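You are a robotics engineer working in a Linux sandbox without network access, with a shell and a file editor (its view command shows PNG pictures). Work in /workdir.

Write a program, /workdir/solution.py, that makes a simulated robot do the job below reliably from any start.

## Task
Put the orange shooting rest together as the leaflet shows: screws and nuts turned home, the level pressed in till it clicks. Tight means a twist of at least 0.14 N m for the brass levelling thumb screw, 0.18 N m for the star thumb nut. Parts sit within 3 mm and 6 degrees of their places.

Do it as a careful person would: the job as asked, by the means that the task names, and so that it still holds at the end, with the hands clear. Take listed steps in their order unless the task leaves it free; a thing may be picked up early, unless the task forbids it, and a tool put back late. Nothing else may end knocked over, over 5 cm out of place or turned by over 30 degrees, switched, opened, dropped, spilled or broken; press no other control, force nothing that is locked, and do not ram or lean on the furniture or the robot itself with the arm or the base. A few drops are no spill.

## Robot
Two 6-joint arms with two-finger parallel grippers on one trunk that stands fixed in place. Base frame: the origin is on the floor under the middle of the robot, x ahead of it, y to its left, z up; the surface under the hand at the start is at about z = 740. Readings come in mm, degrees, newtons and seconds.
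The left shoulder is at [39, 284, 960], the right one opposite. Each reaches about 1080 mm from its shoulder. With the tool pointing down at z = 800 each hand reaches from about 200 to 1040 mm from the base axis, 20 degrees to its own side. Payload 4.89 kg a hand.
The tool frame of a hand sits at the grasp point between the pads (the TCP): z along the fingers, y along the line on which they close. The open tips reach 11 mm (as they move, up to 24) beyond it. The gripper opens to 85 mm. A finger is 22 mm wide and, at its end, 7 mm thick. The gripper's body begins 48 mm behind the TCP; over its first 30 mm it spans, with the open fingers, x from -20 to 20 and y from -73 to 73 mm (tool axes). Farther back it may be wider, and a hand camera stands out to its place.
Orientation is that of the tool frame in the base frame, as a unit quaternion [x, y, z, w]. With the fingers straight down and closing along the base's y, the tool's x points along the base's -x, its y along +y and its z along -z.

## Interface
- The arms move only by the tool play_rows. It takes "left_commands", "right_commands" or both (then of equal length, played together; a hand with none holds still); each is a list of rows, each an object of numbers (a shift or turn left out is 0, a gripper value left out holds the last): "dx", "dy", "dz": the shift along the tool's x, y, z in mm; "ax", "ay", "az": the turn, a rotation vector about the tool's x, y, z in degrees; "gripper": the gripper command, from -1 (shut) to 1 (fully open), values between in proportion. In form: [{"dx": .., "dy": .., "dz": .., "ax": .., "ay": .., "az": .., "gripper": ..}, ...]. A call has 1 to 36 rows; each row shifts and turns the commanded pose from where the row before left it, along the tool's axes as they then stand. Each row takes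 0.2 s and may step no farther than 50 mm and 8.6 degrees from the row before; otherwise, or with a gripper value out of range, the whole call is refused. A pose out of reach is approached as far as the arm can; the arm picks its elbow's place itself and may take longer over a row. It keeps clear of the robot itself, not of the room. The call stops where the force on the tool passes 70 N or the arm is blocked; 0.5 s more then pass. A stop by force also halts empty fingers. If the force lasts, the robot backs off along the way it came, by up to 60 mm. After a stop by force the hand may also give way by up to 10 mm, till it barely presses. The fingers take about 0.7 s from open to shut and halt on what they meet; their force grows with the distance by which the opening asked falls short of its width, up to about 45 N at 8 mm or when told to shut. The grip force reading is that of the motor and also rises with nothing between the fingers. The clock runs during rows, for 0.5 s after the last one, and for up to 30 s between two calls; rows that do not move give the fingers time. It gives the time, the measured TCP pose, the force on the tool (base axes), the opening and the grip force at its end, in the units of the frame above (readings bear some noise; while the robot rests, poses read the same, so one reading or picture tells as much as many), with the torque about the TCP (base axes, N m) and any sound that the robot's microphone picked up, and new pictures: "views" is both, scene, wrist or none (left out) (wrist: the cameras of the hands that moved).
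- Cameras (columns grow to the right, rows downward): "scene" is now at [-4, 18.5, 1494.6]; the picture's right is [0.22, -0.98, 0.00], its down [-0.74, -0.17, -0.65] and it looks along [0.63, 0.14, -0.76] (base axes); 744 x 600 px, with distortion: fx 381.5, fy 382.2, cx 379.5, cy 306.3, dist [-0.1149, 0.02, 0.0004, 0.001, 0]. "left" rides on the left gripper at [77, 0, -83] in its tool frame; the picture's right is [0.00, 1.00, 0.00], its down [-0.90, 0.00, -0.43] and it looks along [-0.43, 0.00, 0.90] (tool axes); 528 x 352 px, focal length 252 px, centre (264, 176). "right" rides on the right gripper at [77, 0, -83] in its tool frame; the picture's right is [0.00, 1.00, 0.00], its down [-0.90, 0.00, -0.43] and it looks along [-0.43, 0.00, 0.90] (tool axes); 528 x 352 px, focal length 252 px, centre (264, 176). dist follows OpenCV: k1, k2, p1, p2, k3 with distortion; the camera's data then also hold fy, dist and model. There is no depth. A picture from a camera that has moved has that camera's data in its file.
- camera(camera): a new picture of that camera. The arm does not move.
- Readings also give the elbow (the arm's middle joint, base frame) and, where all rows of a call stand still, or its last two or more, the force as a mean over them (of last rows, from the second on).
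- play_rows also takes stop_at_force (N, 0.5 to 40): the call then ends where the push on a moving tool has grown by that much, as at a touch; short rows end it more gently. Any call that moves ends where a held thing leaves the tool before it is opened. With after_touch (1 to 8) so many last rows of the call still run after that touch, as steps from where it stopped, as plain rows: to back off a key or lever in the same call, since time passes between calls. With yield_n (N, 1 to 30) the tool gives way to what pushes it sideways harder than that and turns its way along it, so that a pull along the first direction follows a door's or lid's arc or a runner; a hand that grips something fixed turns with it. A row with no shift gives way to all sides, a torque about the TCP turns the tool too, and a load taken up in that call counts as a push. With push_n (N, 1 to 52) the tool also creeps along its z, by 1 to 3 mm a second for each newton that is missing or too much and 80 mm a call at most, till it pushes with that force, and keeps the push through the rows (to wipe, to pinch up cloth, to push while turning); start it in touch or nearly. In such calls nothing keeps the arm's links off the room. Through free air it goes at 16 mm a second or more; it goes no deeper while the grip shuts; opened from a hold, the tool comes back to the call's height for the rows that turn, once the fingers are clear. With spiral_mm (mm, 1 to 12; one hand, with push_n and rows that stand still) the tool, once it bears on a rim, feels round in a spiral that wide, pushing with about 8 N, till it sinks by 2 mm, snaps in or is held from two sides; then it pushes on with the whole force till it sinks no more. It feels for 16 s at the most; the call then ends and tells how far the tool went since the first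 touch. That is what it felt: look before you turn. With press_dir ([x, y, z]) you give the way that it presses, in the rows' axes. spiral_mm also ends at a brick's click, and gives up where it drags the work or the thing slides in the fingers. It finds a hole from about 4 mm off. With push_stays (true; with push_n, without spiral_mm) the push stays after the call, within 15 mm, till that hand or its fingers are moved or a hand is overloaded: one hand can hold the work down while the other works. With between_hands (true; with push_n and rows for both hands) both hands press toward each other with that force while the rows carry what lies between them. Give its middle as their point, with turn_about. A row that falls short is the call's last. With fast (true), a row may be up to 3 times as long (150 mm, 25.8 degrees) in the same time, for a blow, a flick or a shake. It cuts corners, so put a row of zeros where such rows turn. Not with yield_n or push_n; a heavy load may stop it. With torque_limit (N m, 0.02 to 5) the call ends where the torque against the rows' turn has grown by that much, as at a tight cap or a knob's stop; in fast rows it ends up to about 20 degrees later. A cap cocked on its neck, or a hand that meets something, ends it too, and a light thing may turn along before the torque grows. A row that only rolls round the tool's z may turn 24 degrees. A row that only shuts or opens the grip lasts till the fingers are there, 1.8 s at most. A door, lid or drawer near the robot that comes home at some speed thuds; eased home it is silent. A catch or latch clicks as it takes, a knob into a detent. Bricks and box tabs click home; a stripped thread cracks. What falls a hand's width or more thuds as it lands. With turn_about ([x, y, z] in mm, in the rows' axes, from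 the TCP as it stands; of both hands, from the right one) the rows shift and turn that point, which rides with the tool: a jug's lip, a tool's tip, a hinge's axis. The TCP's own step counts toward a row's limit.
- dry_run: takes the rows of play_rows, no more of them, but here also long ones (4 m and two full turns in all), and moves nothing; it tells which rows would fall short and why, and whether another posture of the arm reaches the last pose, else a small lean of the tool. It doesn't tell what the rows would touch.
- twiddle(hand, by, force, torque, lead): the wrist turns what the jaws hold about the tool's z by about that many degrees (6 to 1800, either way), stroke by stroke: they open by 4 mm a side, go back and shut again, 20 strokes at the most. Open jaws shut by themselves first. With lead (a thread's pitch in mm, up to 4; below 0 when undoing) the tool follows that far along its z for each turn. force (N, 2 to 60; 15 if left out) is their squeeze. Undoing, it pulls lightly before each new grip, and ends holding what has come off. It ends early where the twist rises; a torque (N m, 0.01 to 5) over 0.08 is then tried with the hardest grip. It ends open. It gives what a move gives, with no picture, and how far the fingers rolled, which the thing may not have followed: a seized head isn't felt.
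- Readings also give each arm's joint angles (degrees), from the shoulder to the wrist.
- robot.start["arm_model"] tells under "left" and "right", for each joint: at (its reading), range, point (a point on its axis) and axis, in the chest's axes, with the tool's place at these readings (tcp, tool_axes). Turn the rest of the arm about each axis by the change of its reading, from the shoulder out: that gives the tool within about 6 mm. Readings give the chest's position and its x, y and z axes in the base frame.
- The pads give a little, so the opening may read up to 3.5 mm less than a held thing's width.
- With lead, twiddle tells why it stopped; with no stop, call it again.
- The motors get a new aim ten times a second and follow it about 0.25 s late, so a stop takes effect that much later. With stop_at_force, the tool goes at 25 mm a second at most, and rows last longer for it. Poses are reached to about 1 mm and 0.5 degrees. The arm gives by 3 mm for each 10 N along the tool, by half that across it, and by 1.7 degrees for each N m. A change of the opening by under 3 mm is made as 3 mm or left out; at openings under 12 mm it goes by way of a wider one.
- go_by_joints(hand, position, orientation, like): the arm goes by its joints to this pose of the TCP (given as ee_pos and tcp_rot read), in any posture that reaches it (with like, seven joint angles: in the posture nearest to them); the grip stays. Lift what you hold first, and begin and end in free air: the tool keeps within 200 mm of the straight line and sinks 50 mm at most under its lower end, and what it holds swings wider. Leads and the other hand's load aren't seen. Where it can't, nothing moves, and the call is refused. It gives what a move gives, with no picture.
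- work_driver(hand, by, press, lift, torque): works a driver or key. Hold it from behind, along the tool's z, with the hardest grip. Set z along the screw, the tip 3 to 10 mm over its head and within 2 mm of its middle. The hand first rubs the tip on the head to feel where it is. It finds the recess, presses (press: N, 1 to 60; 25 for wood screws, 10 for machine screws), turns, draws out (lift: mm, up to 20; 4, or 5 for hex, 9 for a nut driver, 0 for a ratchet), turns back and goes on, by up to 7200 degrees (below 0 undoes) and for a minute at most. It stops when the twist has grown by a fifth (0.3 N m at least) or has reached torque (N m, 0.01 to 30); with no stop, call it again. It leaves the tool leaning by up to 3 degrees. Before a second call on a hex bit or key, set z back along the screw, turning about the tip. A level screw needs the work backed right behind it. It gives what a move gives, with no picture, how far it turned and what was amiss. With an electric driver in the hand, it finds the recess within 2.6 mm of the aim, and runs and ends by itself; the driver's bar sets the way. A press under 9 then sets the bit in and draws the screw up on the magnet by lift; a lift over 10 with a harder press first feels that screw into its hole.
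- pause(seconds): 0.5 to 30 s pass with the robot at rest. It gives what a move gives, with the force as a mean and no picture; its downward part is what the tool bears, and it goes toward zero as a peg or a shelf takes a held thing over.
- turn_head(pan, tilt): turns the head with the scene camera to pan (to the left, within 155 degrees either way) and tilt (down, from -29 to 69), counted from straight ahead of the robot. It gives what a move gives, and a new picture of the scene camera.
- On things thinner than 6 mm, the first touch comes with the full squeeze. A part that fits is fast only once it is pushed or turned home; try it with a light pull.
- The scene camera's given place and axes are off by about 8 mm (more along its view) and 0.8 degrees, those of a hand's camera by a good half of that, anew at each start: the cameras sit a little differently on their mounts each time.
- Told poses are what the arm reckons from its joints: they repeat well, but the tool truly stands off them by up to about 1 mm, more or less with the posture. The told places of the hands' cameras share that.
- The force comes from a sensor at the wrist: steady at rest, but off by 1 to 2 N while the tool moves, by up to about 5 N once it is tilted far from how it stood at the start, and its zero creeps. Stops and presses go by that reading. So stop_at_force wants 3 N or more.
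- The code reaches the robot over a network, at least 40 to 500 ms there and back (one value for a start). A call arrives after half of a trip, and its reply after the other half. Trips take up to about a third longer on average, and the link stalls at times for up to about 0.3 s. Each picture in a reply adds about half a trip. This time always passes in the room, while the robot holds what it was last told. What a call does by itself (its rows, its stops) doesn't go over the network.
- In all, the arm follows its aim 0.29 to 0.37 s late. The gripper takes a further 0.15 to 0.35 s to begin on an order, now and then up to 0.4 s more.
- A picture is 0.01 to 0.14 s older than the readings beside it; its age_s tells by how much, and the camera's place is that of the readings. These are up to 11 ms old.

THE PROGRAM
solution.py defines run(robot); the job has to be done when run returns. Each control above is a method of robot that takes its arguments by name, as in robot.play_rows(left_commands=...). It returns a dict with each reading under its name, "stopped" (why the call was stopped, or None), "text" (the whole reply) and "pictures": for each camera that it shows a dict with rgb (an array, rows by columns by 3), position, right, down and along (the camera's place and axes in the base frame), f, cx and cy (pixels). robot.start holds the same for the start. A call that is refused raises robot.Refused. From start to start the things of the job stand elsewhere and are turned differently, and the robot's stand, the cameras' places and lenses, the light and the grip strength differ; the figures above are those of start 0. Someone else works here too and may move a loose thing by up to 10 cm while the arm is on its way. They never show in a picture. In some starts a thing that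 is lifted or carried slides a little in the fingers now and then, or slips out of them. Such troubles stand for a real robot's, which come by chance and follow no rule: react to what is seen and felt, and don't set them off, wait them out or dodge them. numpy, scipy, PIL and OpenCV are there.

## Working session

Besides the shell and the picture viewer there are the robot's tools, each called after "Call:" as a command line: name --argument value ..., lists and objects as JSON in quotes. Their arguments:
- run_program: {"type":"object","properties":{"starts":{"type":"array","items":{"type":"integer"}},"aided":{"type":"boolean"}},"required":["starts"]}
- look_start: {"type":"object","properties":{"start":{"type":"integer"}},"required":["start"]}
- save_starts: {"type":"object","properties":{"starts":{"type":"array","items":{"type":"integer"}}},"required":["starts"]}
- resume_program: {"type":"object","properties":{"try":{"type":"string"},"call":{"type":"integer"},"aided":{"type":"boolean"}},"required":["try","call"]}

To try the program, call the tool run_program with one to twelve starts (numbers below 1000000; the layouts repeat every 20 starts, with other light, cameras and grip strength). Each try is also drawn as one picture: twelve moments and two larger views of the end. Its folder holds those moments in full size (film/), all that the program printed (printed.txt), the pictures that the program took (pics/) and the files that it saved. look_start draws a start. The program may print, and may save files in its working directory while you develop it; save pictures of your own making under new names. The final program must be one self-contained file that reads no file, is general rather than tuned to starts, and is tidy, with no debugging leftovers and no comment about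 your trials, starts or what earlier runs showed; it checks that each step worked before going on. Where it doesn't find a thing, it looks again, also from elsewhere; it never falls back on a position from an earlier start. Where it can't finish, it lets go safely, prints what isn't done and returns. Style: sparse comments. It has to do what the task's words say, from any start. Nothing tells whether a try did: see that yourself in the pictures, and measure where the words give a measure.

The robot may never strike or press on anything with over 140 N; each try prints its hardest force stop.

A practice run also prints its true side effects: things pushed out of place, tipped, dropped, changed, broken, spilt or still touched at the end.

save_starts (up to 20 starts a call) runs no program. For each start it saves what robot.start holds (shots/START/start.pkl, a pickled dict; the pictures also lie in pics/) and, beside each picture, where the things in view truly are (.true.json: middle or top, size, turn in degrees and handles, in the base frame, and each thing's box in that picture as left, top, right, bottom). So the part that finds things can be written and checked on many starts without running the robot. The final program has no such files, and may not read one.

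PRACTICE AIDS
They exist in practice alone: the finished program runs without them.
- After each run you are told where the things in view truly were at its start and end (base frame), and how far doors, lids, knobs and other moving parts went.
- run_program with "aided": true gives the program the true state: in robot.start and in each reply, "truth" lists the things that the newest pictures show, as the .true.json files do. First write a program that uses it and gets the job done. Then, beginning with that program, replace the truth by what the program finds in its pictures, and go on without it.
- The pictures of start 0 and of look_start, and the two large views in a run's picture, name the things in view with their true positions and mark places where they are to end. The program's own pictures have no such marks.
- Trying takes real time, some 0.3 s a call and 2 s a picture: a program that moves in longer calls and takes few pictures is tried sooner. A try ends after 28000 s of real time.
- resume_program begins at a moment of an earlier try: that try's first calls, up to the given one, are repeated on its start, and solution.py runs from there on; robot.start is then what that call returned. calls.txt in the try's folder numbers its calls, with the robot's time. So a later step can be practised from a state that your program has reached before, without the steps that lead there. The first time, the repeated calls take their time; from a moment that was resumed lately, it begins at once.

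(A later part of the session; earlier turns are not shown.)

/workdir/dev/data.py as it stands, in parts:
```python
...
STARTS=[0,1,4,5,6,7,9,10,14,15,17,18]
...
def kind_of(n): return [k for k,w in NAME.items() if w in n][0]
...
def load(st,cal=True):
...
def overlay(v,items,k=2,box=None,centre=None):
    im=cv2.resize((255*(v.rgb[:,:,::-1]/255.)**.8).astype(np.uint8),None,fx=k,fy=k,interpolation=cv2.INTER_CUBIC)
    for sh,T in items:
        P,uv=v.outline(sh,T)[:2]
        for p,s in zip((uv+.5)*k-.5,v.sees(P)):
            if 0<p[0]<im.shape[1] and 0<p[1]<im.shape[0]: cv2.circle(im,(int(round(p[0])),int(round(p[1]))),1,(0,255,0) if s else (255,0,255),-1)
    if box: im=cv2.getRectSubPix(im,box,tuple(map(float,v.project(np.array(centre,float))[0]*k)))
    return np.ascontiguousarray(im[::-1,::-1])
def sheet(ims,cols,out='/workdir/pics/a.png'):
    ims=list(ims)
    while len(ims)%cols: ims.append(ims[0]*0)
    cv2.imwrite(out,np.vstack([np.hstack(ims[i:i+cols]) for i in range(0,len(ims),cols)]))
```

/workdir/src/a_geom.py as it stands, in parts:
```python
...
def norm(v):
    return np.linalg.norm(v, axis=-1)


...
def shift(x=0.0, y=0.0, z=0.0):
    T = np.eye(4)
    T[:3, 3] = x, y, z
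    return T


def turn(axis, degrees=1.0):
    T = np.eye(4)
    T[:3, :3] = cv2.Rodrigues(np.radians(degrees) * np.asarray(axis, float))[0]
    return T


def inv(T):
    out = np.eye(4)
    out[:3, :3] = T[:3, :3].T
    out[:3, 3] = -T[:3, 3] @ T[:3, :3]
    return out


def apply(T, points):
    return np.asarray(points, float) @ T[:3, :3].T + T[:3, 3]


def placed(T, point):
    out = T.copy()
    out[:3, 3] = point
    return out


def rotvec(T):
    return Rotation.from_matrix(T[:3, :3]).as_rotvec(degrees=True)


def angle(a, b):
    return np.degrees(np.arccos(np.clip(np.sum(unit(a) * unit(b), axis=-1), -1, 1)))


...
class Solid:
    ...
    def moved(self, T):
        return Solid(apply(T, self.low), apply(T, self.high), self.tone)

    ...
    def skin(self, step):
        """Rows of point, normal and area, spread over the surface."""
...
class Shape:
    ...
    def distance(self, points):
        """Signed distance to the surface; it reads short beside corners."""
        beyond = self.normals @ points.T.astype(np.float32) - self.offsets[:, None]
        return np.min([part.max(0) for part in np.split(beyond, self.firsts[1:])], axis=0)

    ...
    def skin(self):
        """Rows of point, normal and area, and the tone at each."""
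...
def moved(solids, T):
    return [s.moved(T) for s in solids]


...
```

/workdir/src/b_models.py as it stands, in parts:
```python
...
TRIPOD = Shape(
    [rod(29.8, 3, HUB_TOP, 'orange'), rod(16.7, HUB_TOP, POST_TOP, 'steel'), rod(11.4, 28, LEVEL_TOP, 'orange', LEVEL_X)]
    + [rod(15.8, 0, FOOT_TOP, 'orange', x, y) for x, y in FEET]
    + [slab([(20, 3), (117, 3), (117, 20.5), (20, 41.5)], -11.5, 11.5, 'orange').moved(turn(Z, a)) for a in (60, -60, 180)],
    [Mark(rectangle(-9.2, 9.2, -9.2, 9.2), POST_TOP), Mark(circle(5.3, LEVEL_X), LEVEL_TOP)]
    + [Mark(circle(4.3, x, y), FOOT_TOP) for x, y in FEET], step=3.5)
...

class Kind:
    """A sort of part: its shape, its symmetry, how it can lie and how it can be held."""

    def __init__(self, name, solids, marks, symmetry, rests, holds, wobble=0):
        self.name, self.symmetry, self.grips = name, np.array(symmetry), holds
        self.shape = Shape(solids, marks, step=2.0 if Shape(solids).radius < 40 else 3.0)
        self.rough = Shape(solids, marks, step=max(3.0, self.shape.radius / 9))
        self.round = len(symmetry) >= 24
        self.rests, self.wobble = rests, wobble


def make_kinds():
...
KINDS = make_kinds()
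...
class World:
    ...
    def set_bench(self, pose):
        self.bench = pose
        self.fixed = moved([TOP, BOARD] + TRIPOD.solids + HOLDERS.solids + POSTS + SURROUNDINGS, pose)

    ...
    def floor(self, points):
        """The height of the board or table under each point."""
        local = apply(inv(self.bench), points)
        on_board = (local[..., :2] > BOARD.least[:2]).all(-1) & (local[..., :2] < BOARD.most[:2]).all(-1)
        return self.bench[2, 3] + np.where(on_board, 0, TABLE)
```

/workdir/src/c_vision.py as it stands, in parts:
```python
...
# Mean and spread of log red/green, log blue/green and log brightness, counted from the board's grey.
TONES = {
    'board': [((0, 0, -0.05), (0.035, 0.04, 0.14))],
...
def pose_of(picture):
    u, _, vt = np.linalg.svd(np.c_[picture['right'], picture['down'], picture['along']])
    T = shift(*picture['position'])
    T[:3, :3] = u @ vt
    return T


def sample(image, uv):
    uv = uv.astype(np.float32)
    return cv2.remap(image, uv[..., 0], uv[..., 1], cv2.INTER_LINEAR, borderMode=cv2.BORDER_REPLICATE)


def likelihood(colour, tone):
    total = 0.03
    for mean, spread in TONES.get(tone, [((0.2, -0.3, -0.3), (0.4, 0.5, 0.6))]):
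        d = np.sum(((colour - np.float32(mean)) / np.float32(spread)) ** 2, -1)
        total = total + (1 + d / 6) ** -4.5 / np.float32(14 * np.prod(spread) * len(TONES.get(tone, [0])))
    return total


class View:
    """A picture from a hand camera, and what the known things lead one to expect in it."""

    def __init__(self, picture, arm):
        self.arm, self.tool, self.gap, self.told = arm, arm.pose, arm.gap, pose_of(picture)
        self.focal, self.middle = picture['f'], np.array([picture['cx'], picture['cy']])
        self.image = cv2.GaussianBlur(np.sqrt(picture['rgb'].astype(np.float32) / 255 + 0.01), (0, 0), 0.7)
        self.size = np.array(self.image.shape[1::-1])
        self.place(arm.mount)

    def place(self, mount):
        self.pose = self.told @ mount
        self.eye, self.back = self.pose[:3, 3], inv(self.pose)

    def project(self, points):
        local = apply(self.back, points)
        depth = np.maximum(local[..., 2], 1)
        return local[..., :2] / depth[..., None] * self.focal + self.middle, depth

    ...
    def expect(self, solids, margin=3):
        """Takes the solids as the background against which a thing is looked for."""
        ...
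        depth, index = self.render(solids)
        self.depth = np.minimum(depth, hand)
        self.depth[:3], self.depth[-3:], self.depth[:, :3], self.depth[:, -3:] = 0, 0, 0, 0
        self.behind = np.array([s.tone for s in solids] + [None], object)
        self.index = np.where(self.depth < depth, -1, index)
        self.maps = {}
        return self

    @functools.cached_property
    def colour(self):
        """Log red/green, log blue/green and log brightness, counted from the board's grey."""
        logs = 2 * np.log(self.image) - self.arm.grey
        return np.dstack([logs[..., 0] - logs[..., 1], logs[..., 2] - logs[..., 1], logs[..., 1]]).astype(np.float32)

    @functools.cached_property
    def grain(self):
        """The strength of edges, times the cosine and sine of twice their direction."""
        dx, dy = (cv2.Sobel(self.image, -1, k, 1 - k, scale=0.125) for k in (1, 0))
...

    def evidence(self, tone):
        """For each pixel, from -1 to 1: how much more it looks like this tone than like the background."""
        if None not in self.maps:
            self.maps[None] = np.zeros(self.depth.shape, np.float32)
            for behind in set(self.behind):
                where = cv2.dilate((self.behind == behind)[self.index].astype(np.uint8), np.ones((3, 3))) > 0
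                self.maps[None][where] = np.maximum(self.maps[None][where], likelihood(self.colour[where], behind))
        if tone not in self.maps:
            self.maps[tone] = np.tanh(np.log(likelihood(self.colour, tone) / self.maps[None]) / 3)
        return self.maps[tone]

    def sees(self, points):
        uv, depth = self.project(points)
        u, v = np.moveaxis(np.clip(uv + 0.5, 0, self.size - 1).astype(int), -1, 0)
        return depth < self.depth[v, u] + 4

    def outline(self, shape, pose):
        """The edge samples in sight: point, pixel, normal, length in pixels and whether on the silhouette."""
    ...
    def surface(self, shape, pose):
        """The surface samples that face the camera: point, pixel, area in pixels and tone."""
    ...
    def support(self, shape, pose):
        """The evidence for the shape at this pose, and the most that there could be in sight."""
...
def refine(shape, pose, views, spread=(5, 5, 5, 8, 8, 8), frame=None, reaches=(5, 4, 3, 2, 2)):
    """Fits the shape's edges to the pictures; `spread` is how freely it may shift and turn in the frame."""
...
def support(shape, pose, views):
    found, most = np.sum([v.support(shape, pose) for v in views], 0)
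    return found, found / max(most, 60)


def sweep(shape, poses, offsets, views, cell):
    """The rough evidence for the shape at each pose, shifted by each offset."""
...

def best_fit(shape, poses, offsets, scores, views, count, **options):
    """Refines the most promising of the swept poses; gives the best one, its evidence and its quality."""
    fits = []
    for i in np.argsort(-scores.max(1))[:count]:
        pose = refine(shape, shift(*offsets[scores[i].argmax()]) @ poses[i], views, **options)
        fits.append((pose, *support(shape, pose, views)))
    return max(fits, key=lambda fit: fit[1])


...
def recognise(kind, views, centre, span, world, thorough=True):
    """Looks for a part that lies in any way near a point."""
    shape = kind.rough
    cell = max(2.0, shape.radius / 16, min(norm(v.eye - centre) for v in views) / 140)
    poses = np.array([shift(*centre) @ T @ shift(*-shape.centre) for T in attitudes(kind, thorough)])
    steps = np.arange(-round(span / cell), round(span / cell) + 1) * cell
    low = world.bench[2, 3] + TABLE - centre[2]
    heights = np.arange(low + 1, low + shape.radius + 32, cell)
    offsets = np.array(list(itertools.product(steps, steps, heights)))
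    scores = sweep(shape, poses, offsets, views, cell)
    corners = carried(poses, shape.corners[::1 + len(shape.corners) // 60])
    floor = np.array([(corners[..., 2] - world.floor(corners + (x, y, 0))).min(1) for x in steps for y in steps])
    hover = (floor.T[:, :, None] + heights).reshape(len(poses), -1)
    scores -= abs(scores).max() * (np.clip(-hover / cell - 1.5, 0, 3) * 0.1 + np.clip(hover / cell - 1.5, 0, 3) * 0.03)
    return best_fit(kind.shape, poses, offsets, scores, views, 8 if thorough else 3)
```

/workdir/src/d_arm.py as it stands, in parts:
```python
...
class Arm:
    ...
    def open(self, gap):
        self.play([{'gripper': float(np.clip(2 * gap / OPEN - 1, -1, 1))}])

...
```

```bash
cd /workdir/dev && python3 t4.py all 0 1 4 6 9 10 14 15 17 18 | awk '{print}' | grep -v "ring\|pin\|washer\|wheel"
```

```text
0 column  e  1306 q 0.64 [0.6 1.1 1.9] tilt 1/1 yaw 55/143 hov 4.7 0.4s
0 cradle  e  4879 q 0.66 [ 0.3  0.3 -0.4] tilt 14/13 yaw 102/10 hov 0.1 2.5s
0 jaw     e  1672 q 0.67 [ 0.8 -0.3  0.4] tilt 20/19 yaw 150/-30 hov 0.1 1.4s
0 jaw     e  -251 q -0.11 [ 1.9 -1.8  1.1] tilt 2/30 yaw 180/-18 hov 0.1 1.3s
0 bag     e  2931 q 0.54 [0.7 0.4 0.5] tilt 1/0 yaw 0/0 hov 0.7 0.5s
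0 screw   e   492 q 0.44 [-0.4  1.6  1.8] tilt 75/72 yaw -16/143 hov 0.3 0.5s
0 screw   e   521 q 0.46 [1.1 0.9 1.5] tilt 75/72 yaw 149/-21 hov -0.0 0.5s
0 screw   e   566 q 0.51 [1.  0.5 1.7] tilt 90/90 yaw -12/-124 hov 0.8 0.4s
0 level   e   567 q 0.64 [0.8 0.9 2.2] tilt 1/0 yaw -4/88 hov 0.3 0.4s
0 nut     e   641 q 0.60 [1.5 1.7 1.9] tilt 1/0 yaw 27/-28 hov 0.1 0.4s
0 nut     e   596 q 0.55 [ 1.6  1.2 -0.3] tilt 0/0 yaw 40/58 hov -0.4 0.4s
1 column  e  1244 q 0.61 [-0.2 -0.5  0.8] tilt 1/0 yaw -5/-96 hov 0.6 0.4s
1 cradle  e  4441 q 0.65 [-0.2 -0.1 -0.4] tilt 4/4 yaw -154/116 hov 0.5 2.3s
1 jaw     e  1652 q 0.64 [-0.7  0.5 -1.1] tilt 14/14 yaw -41/139 hov 0.5 1.2s
1 jaw     e  1069 q 0.45 [-0.8  0.3  0.4] tilt 1/0 yaw -165/15 hov 2.0 1.1s
1 bag     e  2904 q 0.56 [-0.5 -1.   0.1] tilt 1/0 yaw -1/179 hov 1.5 0.5s
1 screw   e   497 q 0.47 [-0.2 -0.5  1.2] tilt 71/72 yaw 106/-90 hov 1.0 0.4s
1 screw   e   582 q 0.52 [-0.  -1.3  1. ] tilt 75/72 yaw 91/-100 hov 0.7 0.4s
1 screw   e   613 q 0.50 [ 0.1 -0.2  0.5] tilt 91/92 yaw -61/106 hov 0.9 0.4s
1 level   e   569 q 0.67 [-0.2 -0.2  1.6] tilt 0/0 yaw 1/158 hov 0.8 0.3s
1 nut     e   654 q 0.65 [0.6 0.3 1.5] tilt 0/0 yaw 34/-93 hov 0.7 0.3s
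1 nut     e   531 q 0.54 [-0.5  0.7 -0.1] tilt 1/0 yaw 78/169 hov 0.5 0.4s
4 column  e  1163 q 0.63 [ 1.  -0.8  0.8] tilt 0/0 yaw 1/-90 hov 4.7 0.3s
4 cradle  e  5504 q 0.75 [-0.5  0.6 -0.2] tilt 0/0 yaw 32/-58 hov 0.0 2.4s
4 jaw     e  1798 q 0.76 [-0.5 -0.1  0.2] tilt 0/0 yaw -87/93 hov 0.4 1.8s
4 jaw     e  1382 q 0.67 [-0.2 -0.3 -0.4] tilt 19/20 yaw 24/-157 hov 0.5 1.3s
4 bag     e  3061 q 0.61 [-0.4 -0.2  0.4] tilt 0/0 yaw 20/21 hov 1.1 0.6s
4 screw   e   477 q 0.48 [1.5 0.1 0.9] tilt 90/90 yaw -176/86 hov 1.0 0.5s
4 screw   e   517 q 0.43 [ 0.8 -0.9  0.2] tilt 71/72 yaw -104/95 hov -0.0 0.5s
4 screw   e   612 q 0.47 [ 0.6 -0.1  0.6] tilt 90/90 yaw 161/77 hov 0.5 0.5s
4 level   e   548 q 0.62 [ 0.6 -0.8  1. ] tilt 1/0 yaw -2/-99 hov 0.1 0.4s
4 nut     e   618 q 0.64 [0.1 1.2 0.4] tilt 0/0 yaw 55/73 hov 0.1 0.4s
4 nut     e   523 q 0.52 [ 1.  -0.   0.8] tilt 1/0 yaw 37/-161 hov -0.1 0.4s
6 column  e  1111 q 0.54 [-0.2  0.3  1.2] tilt 0/0 yaw 65/-114 hov 0.2 0.4s
6 cradle  e  5201 q 0.73 [0.  1.5 0.4] tilt 1/0 yaw 37/-54 hov 0.0 2.3s
6 jaw     e  1416 q 0.61 [0.5 1.1 0.4] tilt 18/18 yaw 24/-156 hov 0.1 1.4s
6 jaw     e  1677 q 0.73 [0.6 1.  0.5] tilt 0/0 yaw -20/160 hov -0.0 1.5s
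6 bag     e  2824 q 0.57 [0.1 1.4 1.5] tilt 1/0 yaw 0/0 hov 0.9 0.6s
6 screw   e   567 q 0.48 [-0.3  0.7  2.2] tilt 90/90 yaw 1/3 hov 0.3 0.4s
6 screw   e   461 q 0.39 [-0.5 -0.1  1.4] tilt 71/72 yaw 100/179 hov 0.3 0.4s
6 screw   e   534 q 0.50 [-0.1  0.2  1.7] tilt 90/90 yaw -58/-56 hov 0.7 0.4s
6 level   e   514 q 0.60 [-1.5  0.5  0.6] tilt 2/0 yaw -2/-179 hov -1.2 0.4s
6 nut     e   640 q 0.64 [1.3 2.2 0.5] tilt 0/0 yaw 46/-152 hov -0.6 0.4s
6 nut     e   672 q 0.64 [ 0.9  1.  -0.6] tilt 91/90 yaw 59/63 hov -0.4 0.4s
9 column  e  1266 q 0.61 [1.1 0.6 1.3] tilt 0/0 yaw -16/163 hov 0.4 0.4s
9 cradle  e  5429 q 0.73 [-0.6 -0.3 -0.1] tilt 1/0 yaw 0/-90 hov 6.8 2.4s
9 jaw     e  1488 q 0.60 [ 0.2 -0.8 -0.8] tilt 16/15 yaw -66/114 hov 0.4 1.6s
9 jaw     e  1669 q 0.68 [ 0.1 -1.2 -0. ] tilt 18/18 yaw 71/-109 hov 0.7 1.3s
9 bag     e  2961 q 0.59 [ 0.7 -0.4 -0.1] tilt 1/0 yaw 156/-23 hov 0.6 0.6s
9 screw   e   589 q 0.49 [0.8 0.4 0.5] tilt 73/72 yaw 64/-119 hov -0.3 0.5s
9 screw   e   648 q 0.54 [ 1.7 -0.   0.2] tilt 73/72 yaw 51/-108 hov -0.4 0.4s
9 screw   e  -580 q -0.38 [ 4.4 -6.9 44.4] tilt 72/90 yaw -8/114 hov 47.7 0.5s
9 level   e   490 q 0.63 [ 1.1 -0.2  2.1] tilt 178/180 yaw -180/-83 hov 0.1 0.4s
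9 nut     e   604 q 0.63 [ 1.3 -0.2 -0.2] tilt 1/0 yaw 22/-32 hov 0.1 0.4s
9 nut     e   605 q 0.60 [1.9 0.7 1.3] tilt 1/0 yaw 46/-153 hov -0.4 0.4s
10 column  e  1195 q 0.63 [0.5 0.1 0.7] tilt 0/0 yaw 21/21 hov 0.6 0.4s
10 cradle  e  5648 q 0.73 [ 0.8 -0.1  0.3] tilt 3/3 yaw -9/-99 hov 4.3 2.4s
10 jaw     e  1519 q 0.60 [ 1.4 -0.2 -0.4] tilt 18/18 yaw -18/161 hov 0.3 1.2s
10 jaw     e  1568 q 0.61 [ 1.2 -0.7 -0.4] tilt 16/17 yaw -58/122 hov 0.4 1.2s
10 bag     e  2959 q 0.56 [ 0.9 -0.8  1.3] tilt 1/0 yaw 0/0 hov 1.5 0.6s
10 screw   e   556 q 0.47 [0.3 0.1 0.1] tilt 72/72 yaw -146/-109 hov 0.1 0.5s
10 screw   e   541 q 0.46 [0.3 1.  0.3] tilt 90/90 yaw -25/76 hov 0.4 0.4s
10 screw   e   476 q 0.44 [0.8 0.4 0.5] tilt 72/72 yaw -78/109 hov 0.5 0.4s
10 level   e   548 q 0.69 [-0.1  0.8  0.5] tilt 1/0 yaw 2/98 hov -0.4 0.4s
10 nut     e   664 q 0.63 [ 2.3 -0.4  0.2] tilt 0/0 yaw 12/101 hov -0.4 0.4s
10 nut     e   583 q 0.57 [ 1.8 -0.9  0.3] tilt 1/0 yaw -20/-146 hov -0.4 0.4s
14 column  e  1368 q 0.63 [-0.1  0.2  0.3] tilt 2/2 yaw 58/-122 hov 3.6 0.4s
14 cradle  e  4982 q 0.71 [ 0.   2.3 -0.3] tilt 4/5 yaw 110/20 hov -0.4 2.2s
14 jaw     e  1222 q 0.57 [-0.   1.7  0.7] tilt 0/0 yaw 122/-58 hov 0.4 1.5s
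14 jaw     e   853 q 0.32 [0.6 1.  0.5] tilt 1/0 yaw -32/148 hov 0.2 1.2s
14 bag     e  3114 q 0.60 [0.5 1.2 1. ] tilt 1/0 yaw 0/0 hov 0.8 0.5s
14 screw   e   535 q 0.45 [-0.6  1.   1. ] tilt 73/72 yaw -70/114 hov 0.9 0.4s
14 screw   e   584 q 0.49 [0.  0.5 2.4] tilt 74/72 yaw -132/98 hov 1.0 0.4s
14 screw   e   561 q 0.46 [-0.2  0.7  1.1] tilt 90/90 yaw -132/31 hov 0.8 0.4s
14 level   e   486 q 0.58 [-0.2 -0.1  2.3] tilt 177/180 yaw 180/155 hov 0.5 0.4s
14 nut     e   673 q 0.60 [0.5 0.8 1.5] tilt 1/0 yaw 25/-173 hov 0.4 0.4s
14 nut     e   662 q 0.65 [0.9 2.7 0.6] tilt 0/0 yaw 74/-123 hov -0.1 0.4s
15 column  e  1204 q 0.60 [ 0.4 -0.4  1.3] tilt 6/6 yaw 30/119 hov 1.8 0.4s
15 cradle  e  4153 q 0.59 [ 1.2 -1.3  1.1] tilt 3/4 yaw -103/166 hov -0.0 2.2s
15 jaw     e  1422 q 0.58 [ 1.  -0.6 -0.2] tilt 18/18 yaw 56/-123 hov 0.5 1.3s
15 jaw     e  1590 q 0.67 [ 1.9 -1.2 -0.1] tilt 28/28 yaw 174/-6 hov 0.3 1.3s
15 bag     e  2835 q 0.56 [ 1.4 -0.7  0.1] tilt 0/0 yaw 4/4 hov 1.2 0.6s
15 screw   e   572 q 0.52 [ 0.8 -0.9  1.1] tilt 74/72 yaw 67/-88 hov 0.6 0.5s
15 screw   e   523 q 0.46 [0.7 0.5 1.1] tilt 71/72 yaw -104/53 hov 0.4 0.5s
15 screw   e   562 q 0.45 [ 0.1 -0.4  1.2] tilt 90/90 yaw 142/-149 hov 0.7 0.5s
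15 level   e   487 q 0.56 [ 0.9 -0.3  0.4] tilt 2/0 yaw -2/-99 hov 0.3 0.4s
15 nut     e   540 q 0.51 [0.8 0.7 1.7] tilt 0/0 yaw 30/-97 hov 0.4 0.4s
15 nut     e   596 q 0.58 [1.2 0.8 2.1] tilt 1/0 yaw 54/-72 hov 0.8 0.4s
17 column  e  1263 q 0.62 [0.3 0.6 0.4] tilt 0/0 yaw 74/162 hov 0.3 0.4s
17 cradle  e  4727 q 0.64 [-0.9 -0.   0.4] tilt 2/0 yaw -93/177 hov 1.8 2.2s
17 jaw     e   501 q 0.21 [-10.8 -10.9   4.9] tilt 26/18 yaw -128/48 hov 4.0 1.2s
17 jaw     e  1772 q 0.67 [-1.   0.2 -0.5] tilt 15/16 yaw -59/121 hov 0.4 1.2s
17 bag     e  3042 q 0.59 [-0.6 -0.  -0.2] tilt 1/0 yaw -2/178 hov 0.8 0.5s
17 screw   e   587 q 0.56 [-0.3 -1.   1.6] tilt 4/1 yaw 0/-178 hov 5.2 0.4s
17 screw   e   656 q 0.53 [-0.5 -0.7  0.6] tilt 90/90 yaw 179/-172 hov 0.3 0.4s
17 screw   e   536 q 0.48 [-0.  -0.5  1.1] tilt 93/92 yaw -45/-151 hov 0.7 0.4s
17 level   e   497 q 0.55 [-0.5 -0.6  1.4] tilt 1/0 yaw -7/-46 hov 0.5 0.3s
17 nut     e   686 q 0.60 [-1.5  0.9  0. ] tilt 179/180 yaw 173/83 hov 0.4 0.4s
17 nut     e   572 q 0.56 [1.7 0.3 0.7] tilt 1/0 yaw 21/113 hov -0.1 0.4s
18 column  e  1292 q 0.63 [-0.6  0.  -0.8] tilt 0/0 yaw 49/-132 hov 0.4 0.4s
18 cradle  e  4822 q 0.69 [0.2 0.6 0.7] tilt 7/7 yaw -109/161 hov 0.4 2.1s
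18 jaw     e   419 q 0.18 [0.6 0.9 0.7] tilt 1/0 yaw 102/-78 hov 0.4 1.2s
18 jaw     e  1611 q 0.69 [-0.4  0.7  0.6] tilt 1/0 yaw -152/28 hov -0.0 1.4s
18 bag     e  3018 q 0.57 [0.2 0.9 1.4] tilt 1/0 yaw 115/-65 hov 0.8 0.5s
18 screw   e   521 q 0.47 [-1.   0.7 -1. ] tilt 71/72 yaw -149/33 hov -0.2 0.5s
18 screw   e   584 q 0.55 [-0.3  0.3 -0.4] tilt 71/72 yaw -124/55 hov 0.6 0.4s
18 screw   e   533 q 0.45 [-1.   0.6 -0.4] tilt 73/72 yaw 161/4 hov 1.0 0.4s
18 level   e   522 q 0.61 [-0.8  0.1  0.3] tilt 2/0 yaw 2/20 hov 0.5 0.3s
18 nut     e   551 q 0.53 [1.4 0.8 1.1] tilt 0/0 yaw 17/107 hov 0.1 0.4s
18 nut     e   615 q 0.59 [ 0.3  1.2 -0.1] tilt 1/0 yaw 31/49 hov 0.3 0.4s
```

View /workdir/pics/r7.png

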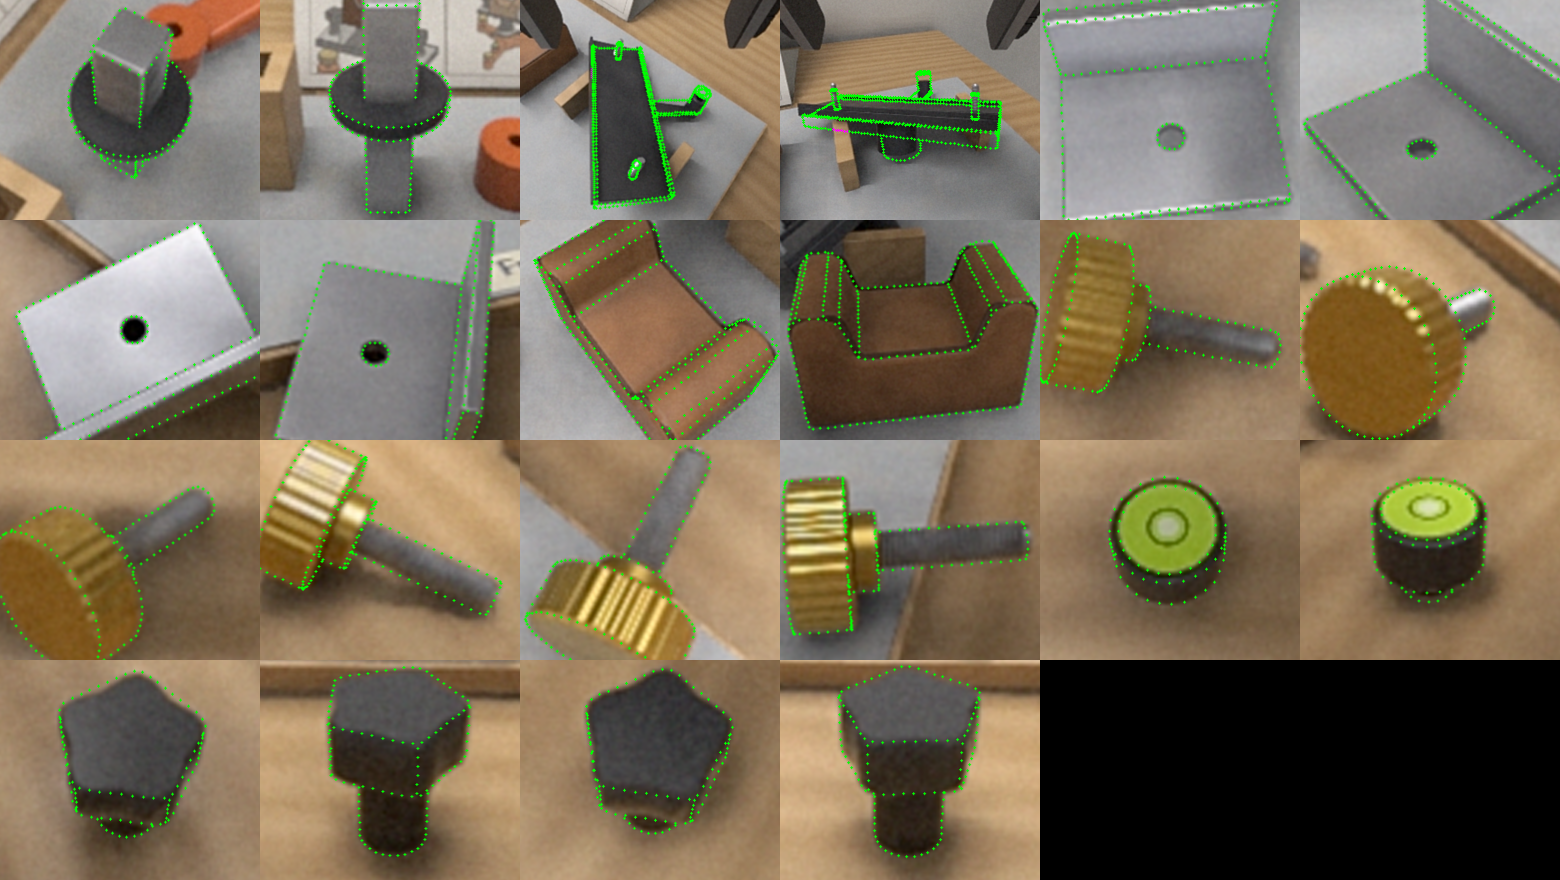

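```bash
cd /workdir/dev && cat > t5.py <<'EOF'
from data import *
import collections
fits=pickle.load(open('fits.pkl','rb')); S=collections.defaultdict(list); rng=np.random.default_rng(0)
for st in STARTS:
    d,W,arms,vs=load(st)
    parts=[(key,KINDS[kind_of(key[0])],T) for (s,key),T in fits.items() if s==st]
    for v in vs:
        W.set_bench(v.arm.bench)
        v.expect(W.fixed+[s for key,k,T in parts if key!=v.tag for s in moved(k.shape.solids,T)])
        for key,k,T in parts:
            if key==v.tag and support(k.shape,T,[v])[1]>0.1:
                P,uv,area,tones=v.surface(k.shape,T); ok=v.sees(P)
                for t in set(tones):
                    m=ok&(tones==t)
                    if m.any():
                        c=sample(v.colour,uv[None,m])[0]; S[t+':'+k.name].append(c[rng.choice(len(c),60,p=area[m]/area[m].sum())])
        v.expect(W.fixed+[s for key,k,T in parts for s in moved(k.shape.solids,T)])
        for t in('board','wood','orange'):
            m=cv2.erode((v.behind==t)[v.index].astype(np.uint8),np.ones((5,5)))>0
            if m.sum()>500: c=v.colour[m]; S[t].append(c[rng.choice(len(c),200)])
pickle.dump(dict(S),open('tones.pkl','wb'))
for t in sorted(S):
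    c=np.vstack(S[t]); print('%-16s'%t,*[np.percentile(c[:,i],[3,16,50,84,97]) for i in range(3)])
EOF
python3 t5.py
```

```text
black:column     [-0.04 -0.01  0.01  0.04  0.12] [-0.11 -0.01  0.02  0.05  0.08] [-1.69 -1.45 -1.21 -1.01 -0.7 ]
black:cradle     [-0.05 -0.02  0.    0.02  0.12] [-0.1   0.    0.03  0.05  0.07] [-1.79 -1.43 -1.23 -1.01 -0.69]
black:level      [-0.17 -0.08  0.12  0.28  0.36] [-1.13 -0.79 -0.39 -0.17  0.02] [-2.35 -1.77 -1.31 -0.74 -0.13]
black:nut        [-0.03 -0.    0.03  0.23  0.32] [-0.46 -0.27 -0.    0.03  0.05] [-2.02 -1.62 -1.2  -0.91 -0.64]
black:wheel      [-0.04 -0.01  0.01  0.03  0.05] [-0.03 -0.01  0.01  0.03  0.06] [-1.57 -1.36 -1.07 -0.76 -0.48]
board            [-0.03 -0.02 -0.    0.01  0.1 ] [-0.13 -0.01  0.    0.01  0.02] [-0.59 -0.2   0.02  0.16  0.27]
brass:ring       [0.08 0.23 0.26 0.28 0.31] [-1.05 -0.94 -0.86 -0.7  -0.37] [-0.81 -0.54 -0.25  0.03  0.56]
brass:screw      [0.15 0.23 0.3  0.44 0.5 ] [-1.7  -1.36 -0.99 -0.77 -0.46] [-1.2  -0.83 -0.55 -0.17  0.19]
green:level      [-0.23 -0.21 -0.18 -0.14 -0.08] [-1.69 -1.53 -1.29 -0.71 -0.4 ] [-0.21 -0.05  0.2   0.38  0.51]
hole:jaw         [-0.03 -0.    0.06  0.17  0.32] [-0.36 -0.18 -0.02  0.03  0.07] [-2.69 -1.62 -1.06 -0.61 -0.28]
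leather:bag      [0.27 0.34 0.4  0.44 0.47] [-0.57 -0.5  -0.4  -0.3  -0.22] [-1.49 -1.2  -0.89 -0.62 -0.48]
orange           [0.23 0.67 0.77 0.83 0.93] [-0.83 -0.69 -0.54 -0.36 -0.07] [-1.58 -1.23 -0.88 -0.49 -0.32]
red:pin          [0.58 0.85 1.05 1.14 1.21] [-0.27 -0.13 -0.06 -0.03 -0.01] [-1.47 -1.25 -1.08 -0.86 -0.57]
steel:column     [-0.02 -0.    0.02  0.08  0.2 ] [-0.12 -0.04  0.    0.02  0.04] [-1.28 -0.86 -0.48 -0.08  0.15]
steel:cradle     [-0.03 -0.01  0.    0.02  0.09] [-0.08 -0.    0.02  0.03  0.04] [-1.07 -0.57 -0.26  0.06  0.26]
steel:jaw        [-0.03 -0.01 -0.    0.03  0.22] [-0.3  -0.01  0.03  0.04  0.06] [-0.98 -0.67 -0.25  0.09  0.36]
steel:pin        [0.01 0.02 0.07 0.12 0.23] [-0.24 -0.09 -0.04  0.    0.03] [-0.69 -0.53 -0.4  -0.2   0.19]
steel:screw      [-0.01  0.01  0.06  0.18  0.26] [-0.44 -0.21 -0.04  0.01  0.03] [-1.26 -0.95 -0.67 -0.38  0.09]
steel:wheel      [-0.02 -0.01  0.01  0.02  0.03] [-0.02 -0.    0.01  0.02  0.04] [-0.65 -0.41 -0.06  0.15  0.4 ]
white:washer     [0.01 0.01 0.02 0.04 0.14] [-0.18 -0.06 -0.04 -0.03 -0.02] [-0.45 -0.16  0.1   0.25  0.36]
wood             [0.19 0.21 0.24 0.26 0.28] [-0.42 -0.39 -0.35 -0.31 -0.25] [-0.81 -0.43 -0.19 -0.01  0.12]
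```

```bash
cd /workdir && python3 - <<'EOF'
import re
s=open('src/c_vision.py').read()
a=s.index("TONES = {"); b=s.index("AREA =")
s=s[:a]+'''GREY = ((0, 0, 0.02), (0.02, 0.02, 0.14))
TONES = {
    'board': [GREY, ((0, 0, -0.35), (0.025, 0.03, 0.22))],
    'wood': [((0.24, -0.35, -0.15), (0.03, 0.05, 0.2)), ((0.25, -0.36, -0.55), (0.04, 0.06, 0.3))],
    'orange': [((0.77, -0.54, -0.88), (0.1, 0.17, 0.35))],
    'brass': [((0.3, -1.0, -0.5), (0.1, 0.25, 0.4)), ((0.15, -0.65, 0.3), (0.1, 0.25, 0.3))],
    'steel': [((0, 0.02, -0.3), (0.025, 0.03, 0.4)), ((0.1, -0.12, -0.7), (0.08, 0.13, 0.35)), GREY],
    'black': [((0, 0.02, -1.2), (0.03, 0.04, 0.3)), ((0.2, -0.3, -1.6), (0.13, 0.25, 0.45))],
    'leather': [((0.4, -0.4, -0.89), (0.05, 0.09, 0.28))],
    'white': [((0.02, -0.04, 0.1), (0.02, 0.03, 0.22)), GREY],
    'green': [((-0.18, -1.2, 0.2), (0.05, 0.4, 0.22))],
    'red': [((1.03, -0.07, -1.07), (0.15, 0.07, 0.22))],
    'hole': [((0.08, -0.06, -1.1), (0.1, 0.12, 0.6))],
    None: [((0.15, -0.2, -0.3), (0.2, 0.3, 0.6))],
}
'''+s[b:]
a=s.index("def likelihood("); b=s.index("class View")
s=s[:a]+s[b:]
a=s.index("    def evidence("); b=s.index("    def sees(")
s=s[:a]+'''    def likelihood(self, tone):
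        if tone not in self.likelihoods:
            total = 0.03
            for mean, spread in np.float32(TONES[tone]):
                d = cv2.transform(cv2.transform(self.colour, np.c_[np.eye(3), -mean] / spread[:, None]) ** 2, np.ones((1, 3)))
                total = total + cv2.pow(1 + d / 6, -4.5) / np.float32(14 * spread.prod() * len(TONES[tone]))
            self.likelihoods[tone] = total
        return self.likelihoods[tone]

    def evidence(self, tone):
        """For each pixel, from -1 to 1: how much more it looks like this tone than like the background."""
        if not self.maps:
            self.maps[None] = np.max([self.likelihood(t) * cv2.dilate(np.uint8(self.behind == t)[self.index], None)
                                      for t in set(self.behind)], 0)
        if tone not in self.maps:
            self.maps[tone] = np.tanh(np.log(self.likelihood(tone) / self.maps[None]) / 3)
        return self.maps[tone]

'''+s[b:]
s=s.replace("        self.place(arm.mount)\n\n    def place","        self.likelihoods = {}\n        self.place(arm.mount)\n\n    def place")
a=s.index("def best_fit("); b=s.index("@functools.cache\ndef attitudes")
s=s[:a]+'''def best_fit(shape, poses, views, **options):
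    """Refines each pose; gives the best one, its evidence and its quality."""
    fitted = [refine(shape, pose, views, **options) for pose in poses]
    return max(((pose, *support(shape, pose, views)) for pose in fitted), key=lambda fit: fit[1])


def leaders(poses, offsets, scores, count):
    return [shift(*offsets[scores[i].argmax()]) @ poses[i] for i in np.argsort(-scores.max(1))[:count]]


'''+s[b:]
a=s.index("    return best_fit(kind.shape, poses, offsets")
s=s[:a]+'''    pose = best_fit(kind.shape, leaders(poses, offsets, scores, 6), views)[0]
    middle = shift(*apply(pose, shape.centre))
    nudges = [np.eye(4)] + [turn(axis, a) for axis in (X, Y, Z) for a in (-7, 7) if thorough]
    poses = np.array([middle @ T @ inv(middle) @ pose for T in nudges])
    offsets = np.array(list(itertools.product((-cell, 0, cell), repeat=3)))
    return best_fit(kind.shape, [pose] + leaders(poses, offsets, sweep(shape, poses, offsets, views, cell), 3), views)


def candidates(kind, views, world, count):
    """The likeliest places on the table for a part of this kind."""
    step, tones = 4, list(set(kind.shape.skin[1]) - {None})
    grid = apply(world.bench, np.mgrid[-440:200:step, -500:560:step, :1].transpose(1, 2, 3, 0)[:, :, 0])
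    grid[..., 2] = world.floor(grid) + kind.height
    total, weight = 0, 0.3
    for view in views:
        plain = np.uint8([t in ('board', 'wood') for t in view.behind])[view.index]
        plain = cv2.erode(plain * (cv2.morphologyEx(view.index, cv2.MORPH_GRADIENT, np.ones((3, 3))) == 0), None)
        novel = np.max([view.evidence(t) for t in tones if t != 'steel' or kind.name == 'jaw'], 0).clip(0)
        novel = novel + plain * norm(view.grain) * (2 if kind.name == 'jaw' else 0.3)
        uv, depth = view.project(grid)
        seen = view.sees(grid) * (300 / np.maximum(depth, 200)) ** 2
        total, weight = total + seen * sample(novel, uv), weight + seen
    heat = ndimage.gaussian_filter(total / weight, min(kind.shape.radius / 3, 20) / step)
    peaks = heat == ndimage.maximum_filter(heat, 7)
    return grid[peaks][np.argsort(-heat[peaks])[:count]]


def showing(views, point, count):
    """The views that show a point best, from different sides."""
    around = point + 12 * np.array([Z, X + Z, Z - X, Y + Z, Z - Y])
    worth = {v: v.sees(around).mean() ** 2 / norm(v.eye - point) for v in views}
    chosen = []
    for _ in range(count):
        apart = {v: min([angle(v.eye - point, c.eye - point) for c in chosen] + [30]) for v in views}
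        best = max(views, key=lambda v: worth[v] * apart[v])
        if worth[best] * apart[best] > 0.005:
            chosen.append(best)
    return chosen


def spot_tripod(picture):
    """The rough pose of the bench in a scene picture, and how well its orange tripod matches."""
    step, top = 4, 752
    grid = np.mgrid[300:1200:step, -600:600:step, top + 25:top + 26].transpose(1, 2, 3, 0)[:, :, 0]
    local = apply(inv(pose_of(picture)), grid)
    lens = np.array([[picture['f'], 0, picture['cx']], [0, picture.get('fy', picture['f']), picture['cy']], [0, 0, 1]])
    uv = cv2.projectPoints(local.reshape(-1, 3), np.zeros(3), np.zeros(3), lens, np.array(picture.get('dist', [0.0] * 5)))[0]
    logs = np.log(cv2.GaussianBlur(picture['rgb'].astype(np.float32), (0, 0), 0.8) + 8)
    red = logs[..., 0] - logs[..., 1]
    orange = sample(np.clip((red - np.median(red) - 0.3) / 0.2, 0, 1), uv.reshape(*grid.shape[:2], 2))
    plan, found = np.mgrid[-160:161:step, -160:161:step, 18:19].reshape(3, -1).T, []
    for yaw in range(-60, 60, 3):
        pattern = np.float32(TRIPOD.distance(apply(turn(Z, -yaw), plan)) < 2).reshape(81, 81)
        match = cv2.filter2D(orange, -1, (pattern * 1.3 - 0.3) / pattern.sum())
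        found.append((placed(turn(Z, yaw), (*grid.reshape(-1, 3)[match.argmax(), :2], top)), match.max()))
    return max(found, key=lambda f: f[1])
'''
open('src/c_vision.py','w').write(s)
s=open('src/b_models.py').read()
s=s.replace("        self.rests, self.wobble = rests, wobble\n","        self.rests, self.wobble = rests, wobble\n        self.height = HEIGHTS.get(name, 14)\n")
s=s.replace("class Kind:","HEIGHTS = {'column': 45, 'cradle': 36, 'bag': 35, 'pin': 76, 'nut': 22}\n\n\nclass Kind:")
open('src/b_models.py','w').write(s)
EOF
cd dev && cat > t6.py <<'EOF'
from data import *
for st in range(20):
    s=pickle.load(open('../shots/%d/start.pkl'%st,'rb'))
    import json
    tr=json.load(open(glob.glob('../shots/%d/pics/*scene.true.json'%st)[0]))
    tr=tr if isinstance(tr,list) else tr.get('things',tr)
    t=time.time(); B,q=spot_tripod(s['pictures']['scene'])
    print(st,B[:3,3],rotvec(B)[2].round(),'%.2f'%q,[np.array(x['centre'])+(45,-215,-12)-B[:3,3] for x in tr if 'ring' in x['name']],'%.1f'%(time.time()-t))
for st in STARTS:
    d=pickle.load(open(glob.glob('/workdir/runs/00[89]_start%d/data.pkl'%st)[0],'rb'))
    B,q=spot_tripod(d['views'][0]['pic']); print(st,B[:3,3]-d['bench'][:3,3],rotvec(B)[2].round(),'%.2f'%q)
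EOF
python3 t6.py; python3 t4.py jaw,cradle | awk '$6<0.5'
```

```text
0 [660. 124. 752.] 0.0 0.86 [array([15., -4.,  0.])] 0.2
1 [620.  16. 752.] 0.0 0.85 [array([5., 4., 0.])] 0.2
2 [764. 132. 752.] 0.0 0.86 [array([ 11., -12.,   0.])] 0.2
3 [672.  84. 752.] 0.0 0.87 [array([  3., -14.,   0.])] 0.2
4 [820. -16. 752.] 0.0 0.84 [array([  5., -14.,   0.])] 0.2
5 [736. 116. 752.] 0.0 0.82 [array([-11.,   4.,   0.])] 0.2
6 [616.  76. 752.] 0.0 0.86 [array([ 9., -6.,  0.])] 0.2
7 [768.   8. 752.] 0.0 0.85 [array([ 7., 12.,  0.])] 0.2
8 [724. 116. 752.] 0.0 0.85 [array([1., 4., 0.])] 0.2
9 [748.  16. 752.] 0.0 0.85 [array([-23.,   4.,   0.])] 0.2
10 [624.  20. 752.] 0.0 0.88 [array([1., 0., 0.])] 0.3
11 [712.  68. 752.] 0.0 0.85 [array([13.,  2.,  0.])] 0.3
12 [692.  24. 752.] 0.0 0.84 [array([33., -4.,  0.])] 0.2
13 [716. 120. 752.] 0.0 0.86 [array([9., 0., 0.])] 0.2
14 [756.  28. 752.] 0.0 0.84 [array([19., -8.,  0.])] 0.2
15 [732.  28. 752.] 0.0 0.83 [array([-7., -8.,  0.])] 0.2
16 [764. 124. 752.] 0.0 0.82 [array([11., -4.,  0.])] 0.2
17 [752.  76. 752.] 0.0 0.84 [array([23., -6.,  0.])] 0.2
18 [656. 112. 752.] 0.0 0.86 [array([19.,  8.,  0.])] 0.2
19 [620. 136. 752.] 0.0 0.86 [array([  5., -16.,   0.])] 0.2
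0 [-15.   4.   0.] 0.0 0.86
1 [-5. -4.  0.] 0.0 0.85
4 [-5. 14.  0.] 0.0 0.84
5 [11. -4.  0.] 0.0 0.85
6 [-9.  6.  0.] 0.0 0.86
7 [ -7. -12.   0.] 0.0 0.84
9 [23. -4.  0.] 0.0 0.85
10 [-1.  0.  0.] 0.0 0.88
14 [-19.   8.   0.] 0.0 0.84
15 [7. 8. 0.] 0.0 0.83
17 [-23.   6.   0.] 0.0 0.84
18 [-19.  -8.   0.] 0.0 0.86
0 jaw     e  -276 q -0.12 [0.7 0.5 8. ] tilt 19/30 yaw 164/-18 hov 3.1 1.3s
1 jaw     e  1027 q 0.44 [-0.8  0.3  0.4] tilt 1/0 yaw -165/15 hov 1.9 1.3s
7 jaw     e   725 q 0.29 [ 0.7 -0.2 -0.5] tilt 1/0 yaw -74/106 hov 0.2 1.2s
14 jaw     e   823 q 0.31 [0.6 1.  0.3] tilt 0/0 yaw -32/148 hov 0.1 1.4s
17 jaw     e   751 q 0.32 [ -8.3 -15.9   0.6] tilt 24/18 yaw -128/48 hov 0.3 1.4s
18 jaw     e   476 q 0.20 [0.7 0.9 0.6] tilt 1/0 yaw 102/-78 hov 0.4 1.4s
```

```bash
cd /workdir/dev && cat > t7.py <<'EOF'
from data import *
fits=pickle.load(open('fits.pkl','rb')); ims=[]
for st,c0 in ((18,517),(14,690),(7,None)):
    d,W,arms,vs=load(st)
    for (s,key),T in fits.items():
        if s==st and 'jaw' in key[0] and (key[1][0]==c0 or c0 is None and key[1][2]>765):
            k=KINDS['jaw']
            for v in vs:
                if v.tag==key:
                    W.set_bench(v.arm.bench); v.expect(W.fixed); c=apply(T,k.shape.centre)
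                    P,uv,n,l,rim=v.outline(k.shape,T); off,s_=v.match(uv,n,2)
                    P2,uv2,area,tones=v.surface(k.shape,T)
                    print(st,v.support(k.shape,T),'edge',np.average(s_*np.exp(-off**2/2),weights=l).round(2),'tone',np.average(sample(v.evidence('steel'),uv2[None])[0],weights=area).round(2))
                    ims.append(overlay(v,[],3,(450,380),c))
sheet(ims,3)
EOF
python3 t7.py
```

```text
18 (np.float64(121.73495067653475), np.float64(718.3959562139055)) edge 0.55 tone -0.0
18 (np.float64(135.79630980664064), np.float64(711.1921667416367)) edge 0.58 tone -0.08
18 (np.float64(217.99459261620677), np.float64(928.5991758872747)) edge 0.61 tone 0.01
14 (np.float64(240.312290358398), np.float64(944.1542659550648)) edge 0.7 tone -0.08
14 (np.float64(315.90654343303817), np.float64(931.612586979021)) edge 0.75 tone 0.02
14 (np.float64(266.6538460937642), np.float64(773.2760927356735)) edge 0.79 tone -0.04
7 (np.float64(180.02492070875326), np.float64(891.5049501981694)) edge 0.64 tone -0.04
7 (np.float64(291.6851846350234), np.float64(875.6253455276011)) edge 0.83 tone -0.13
7 (np.float64(253.07789785868), np.float64(744.188939558562)) edge 0.78 tone -0.07
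```

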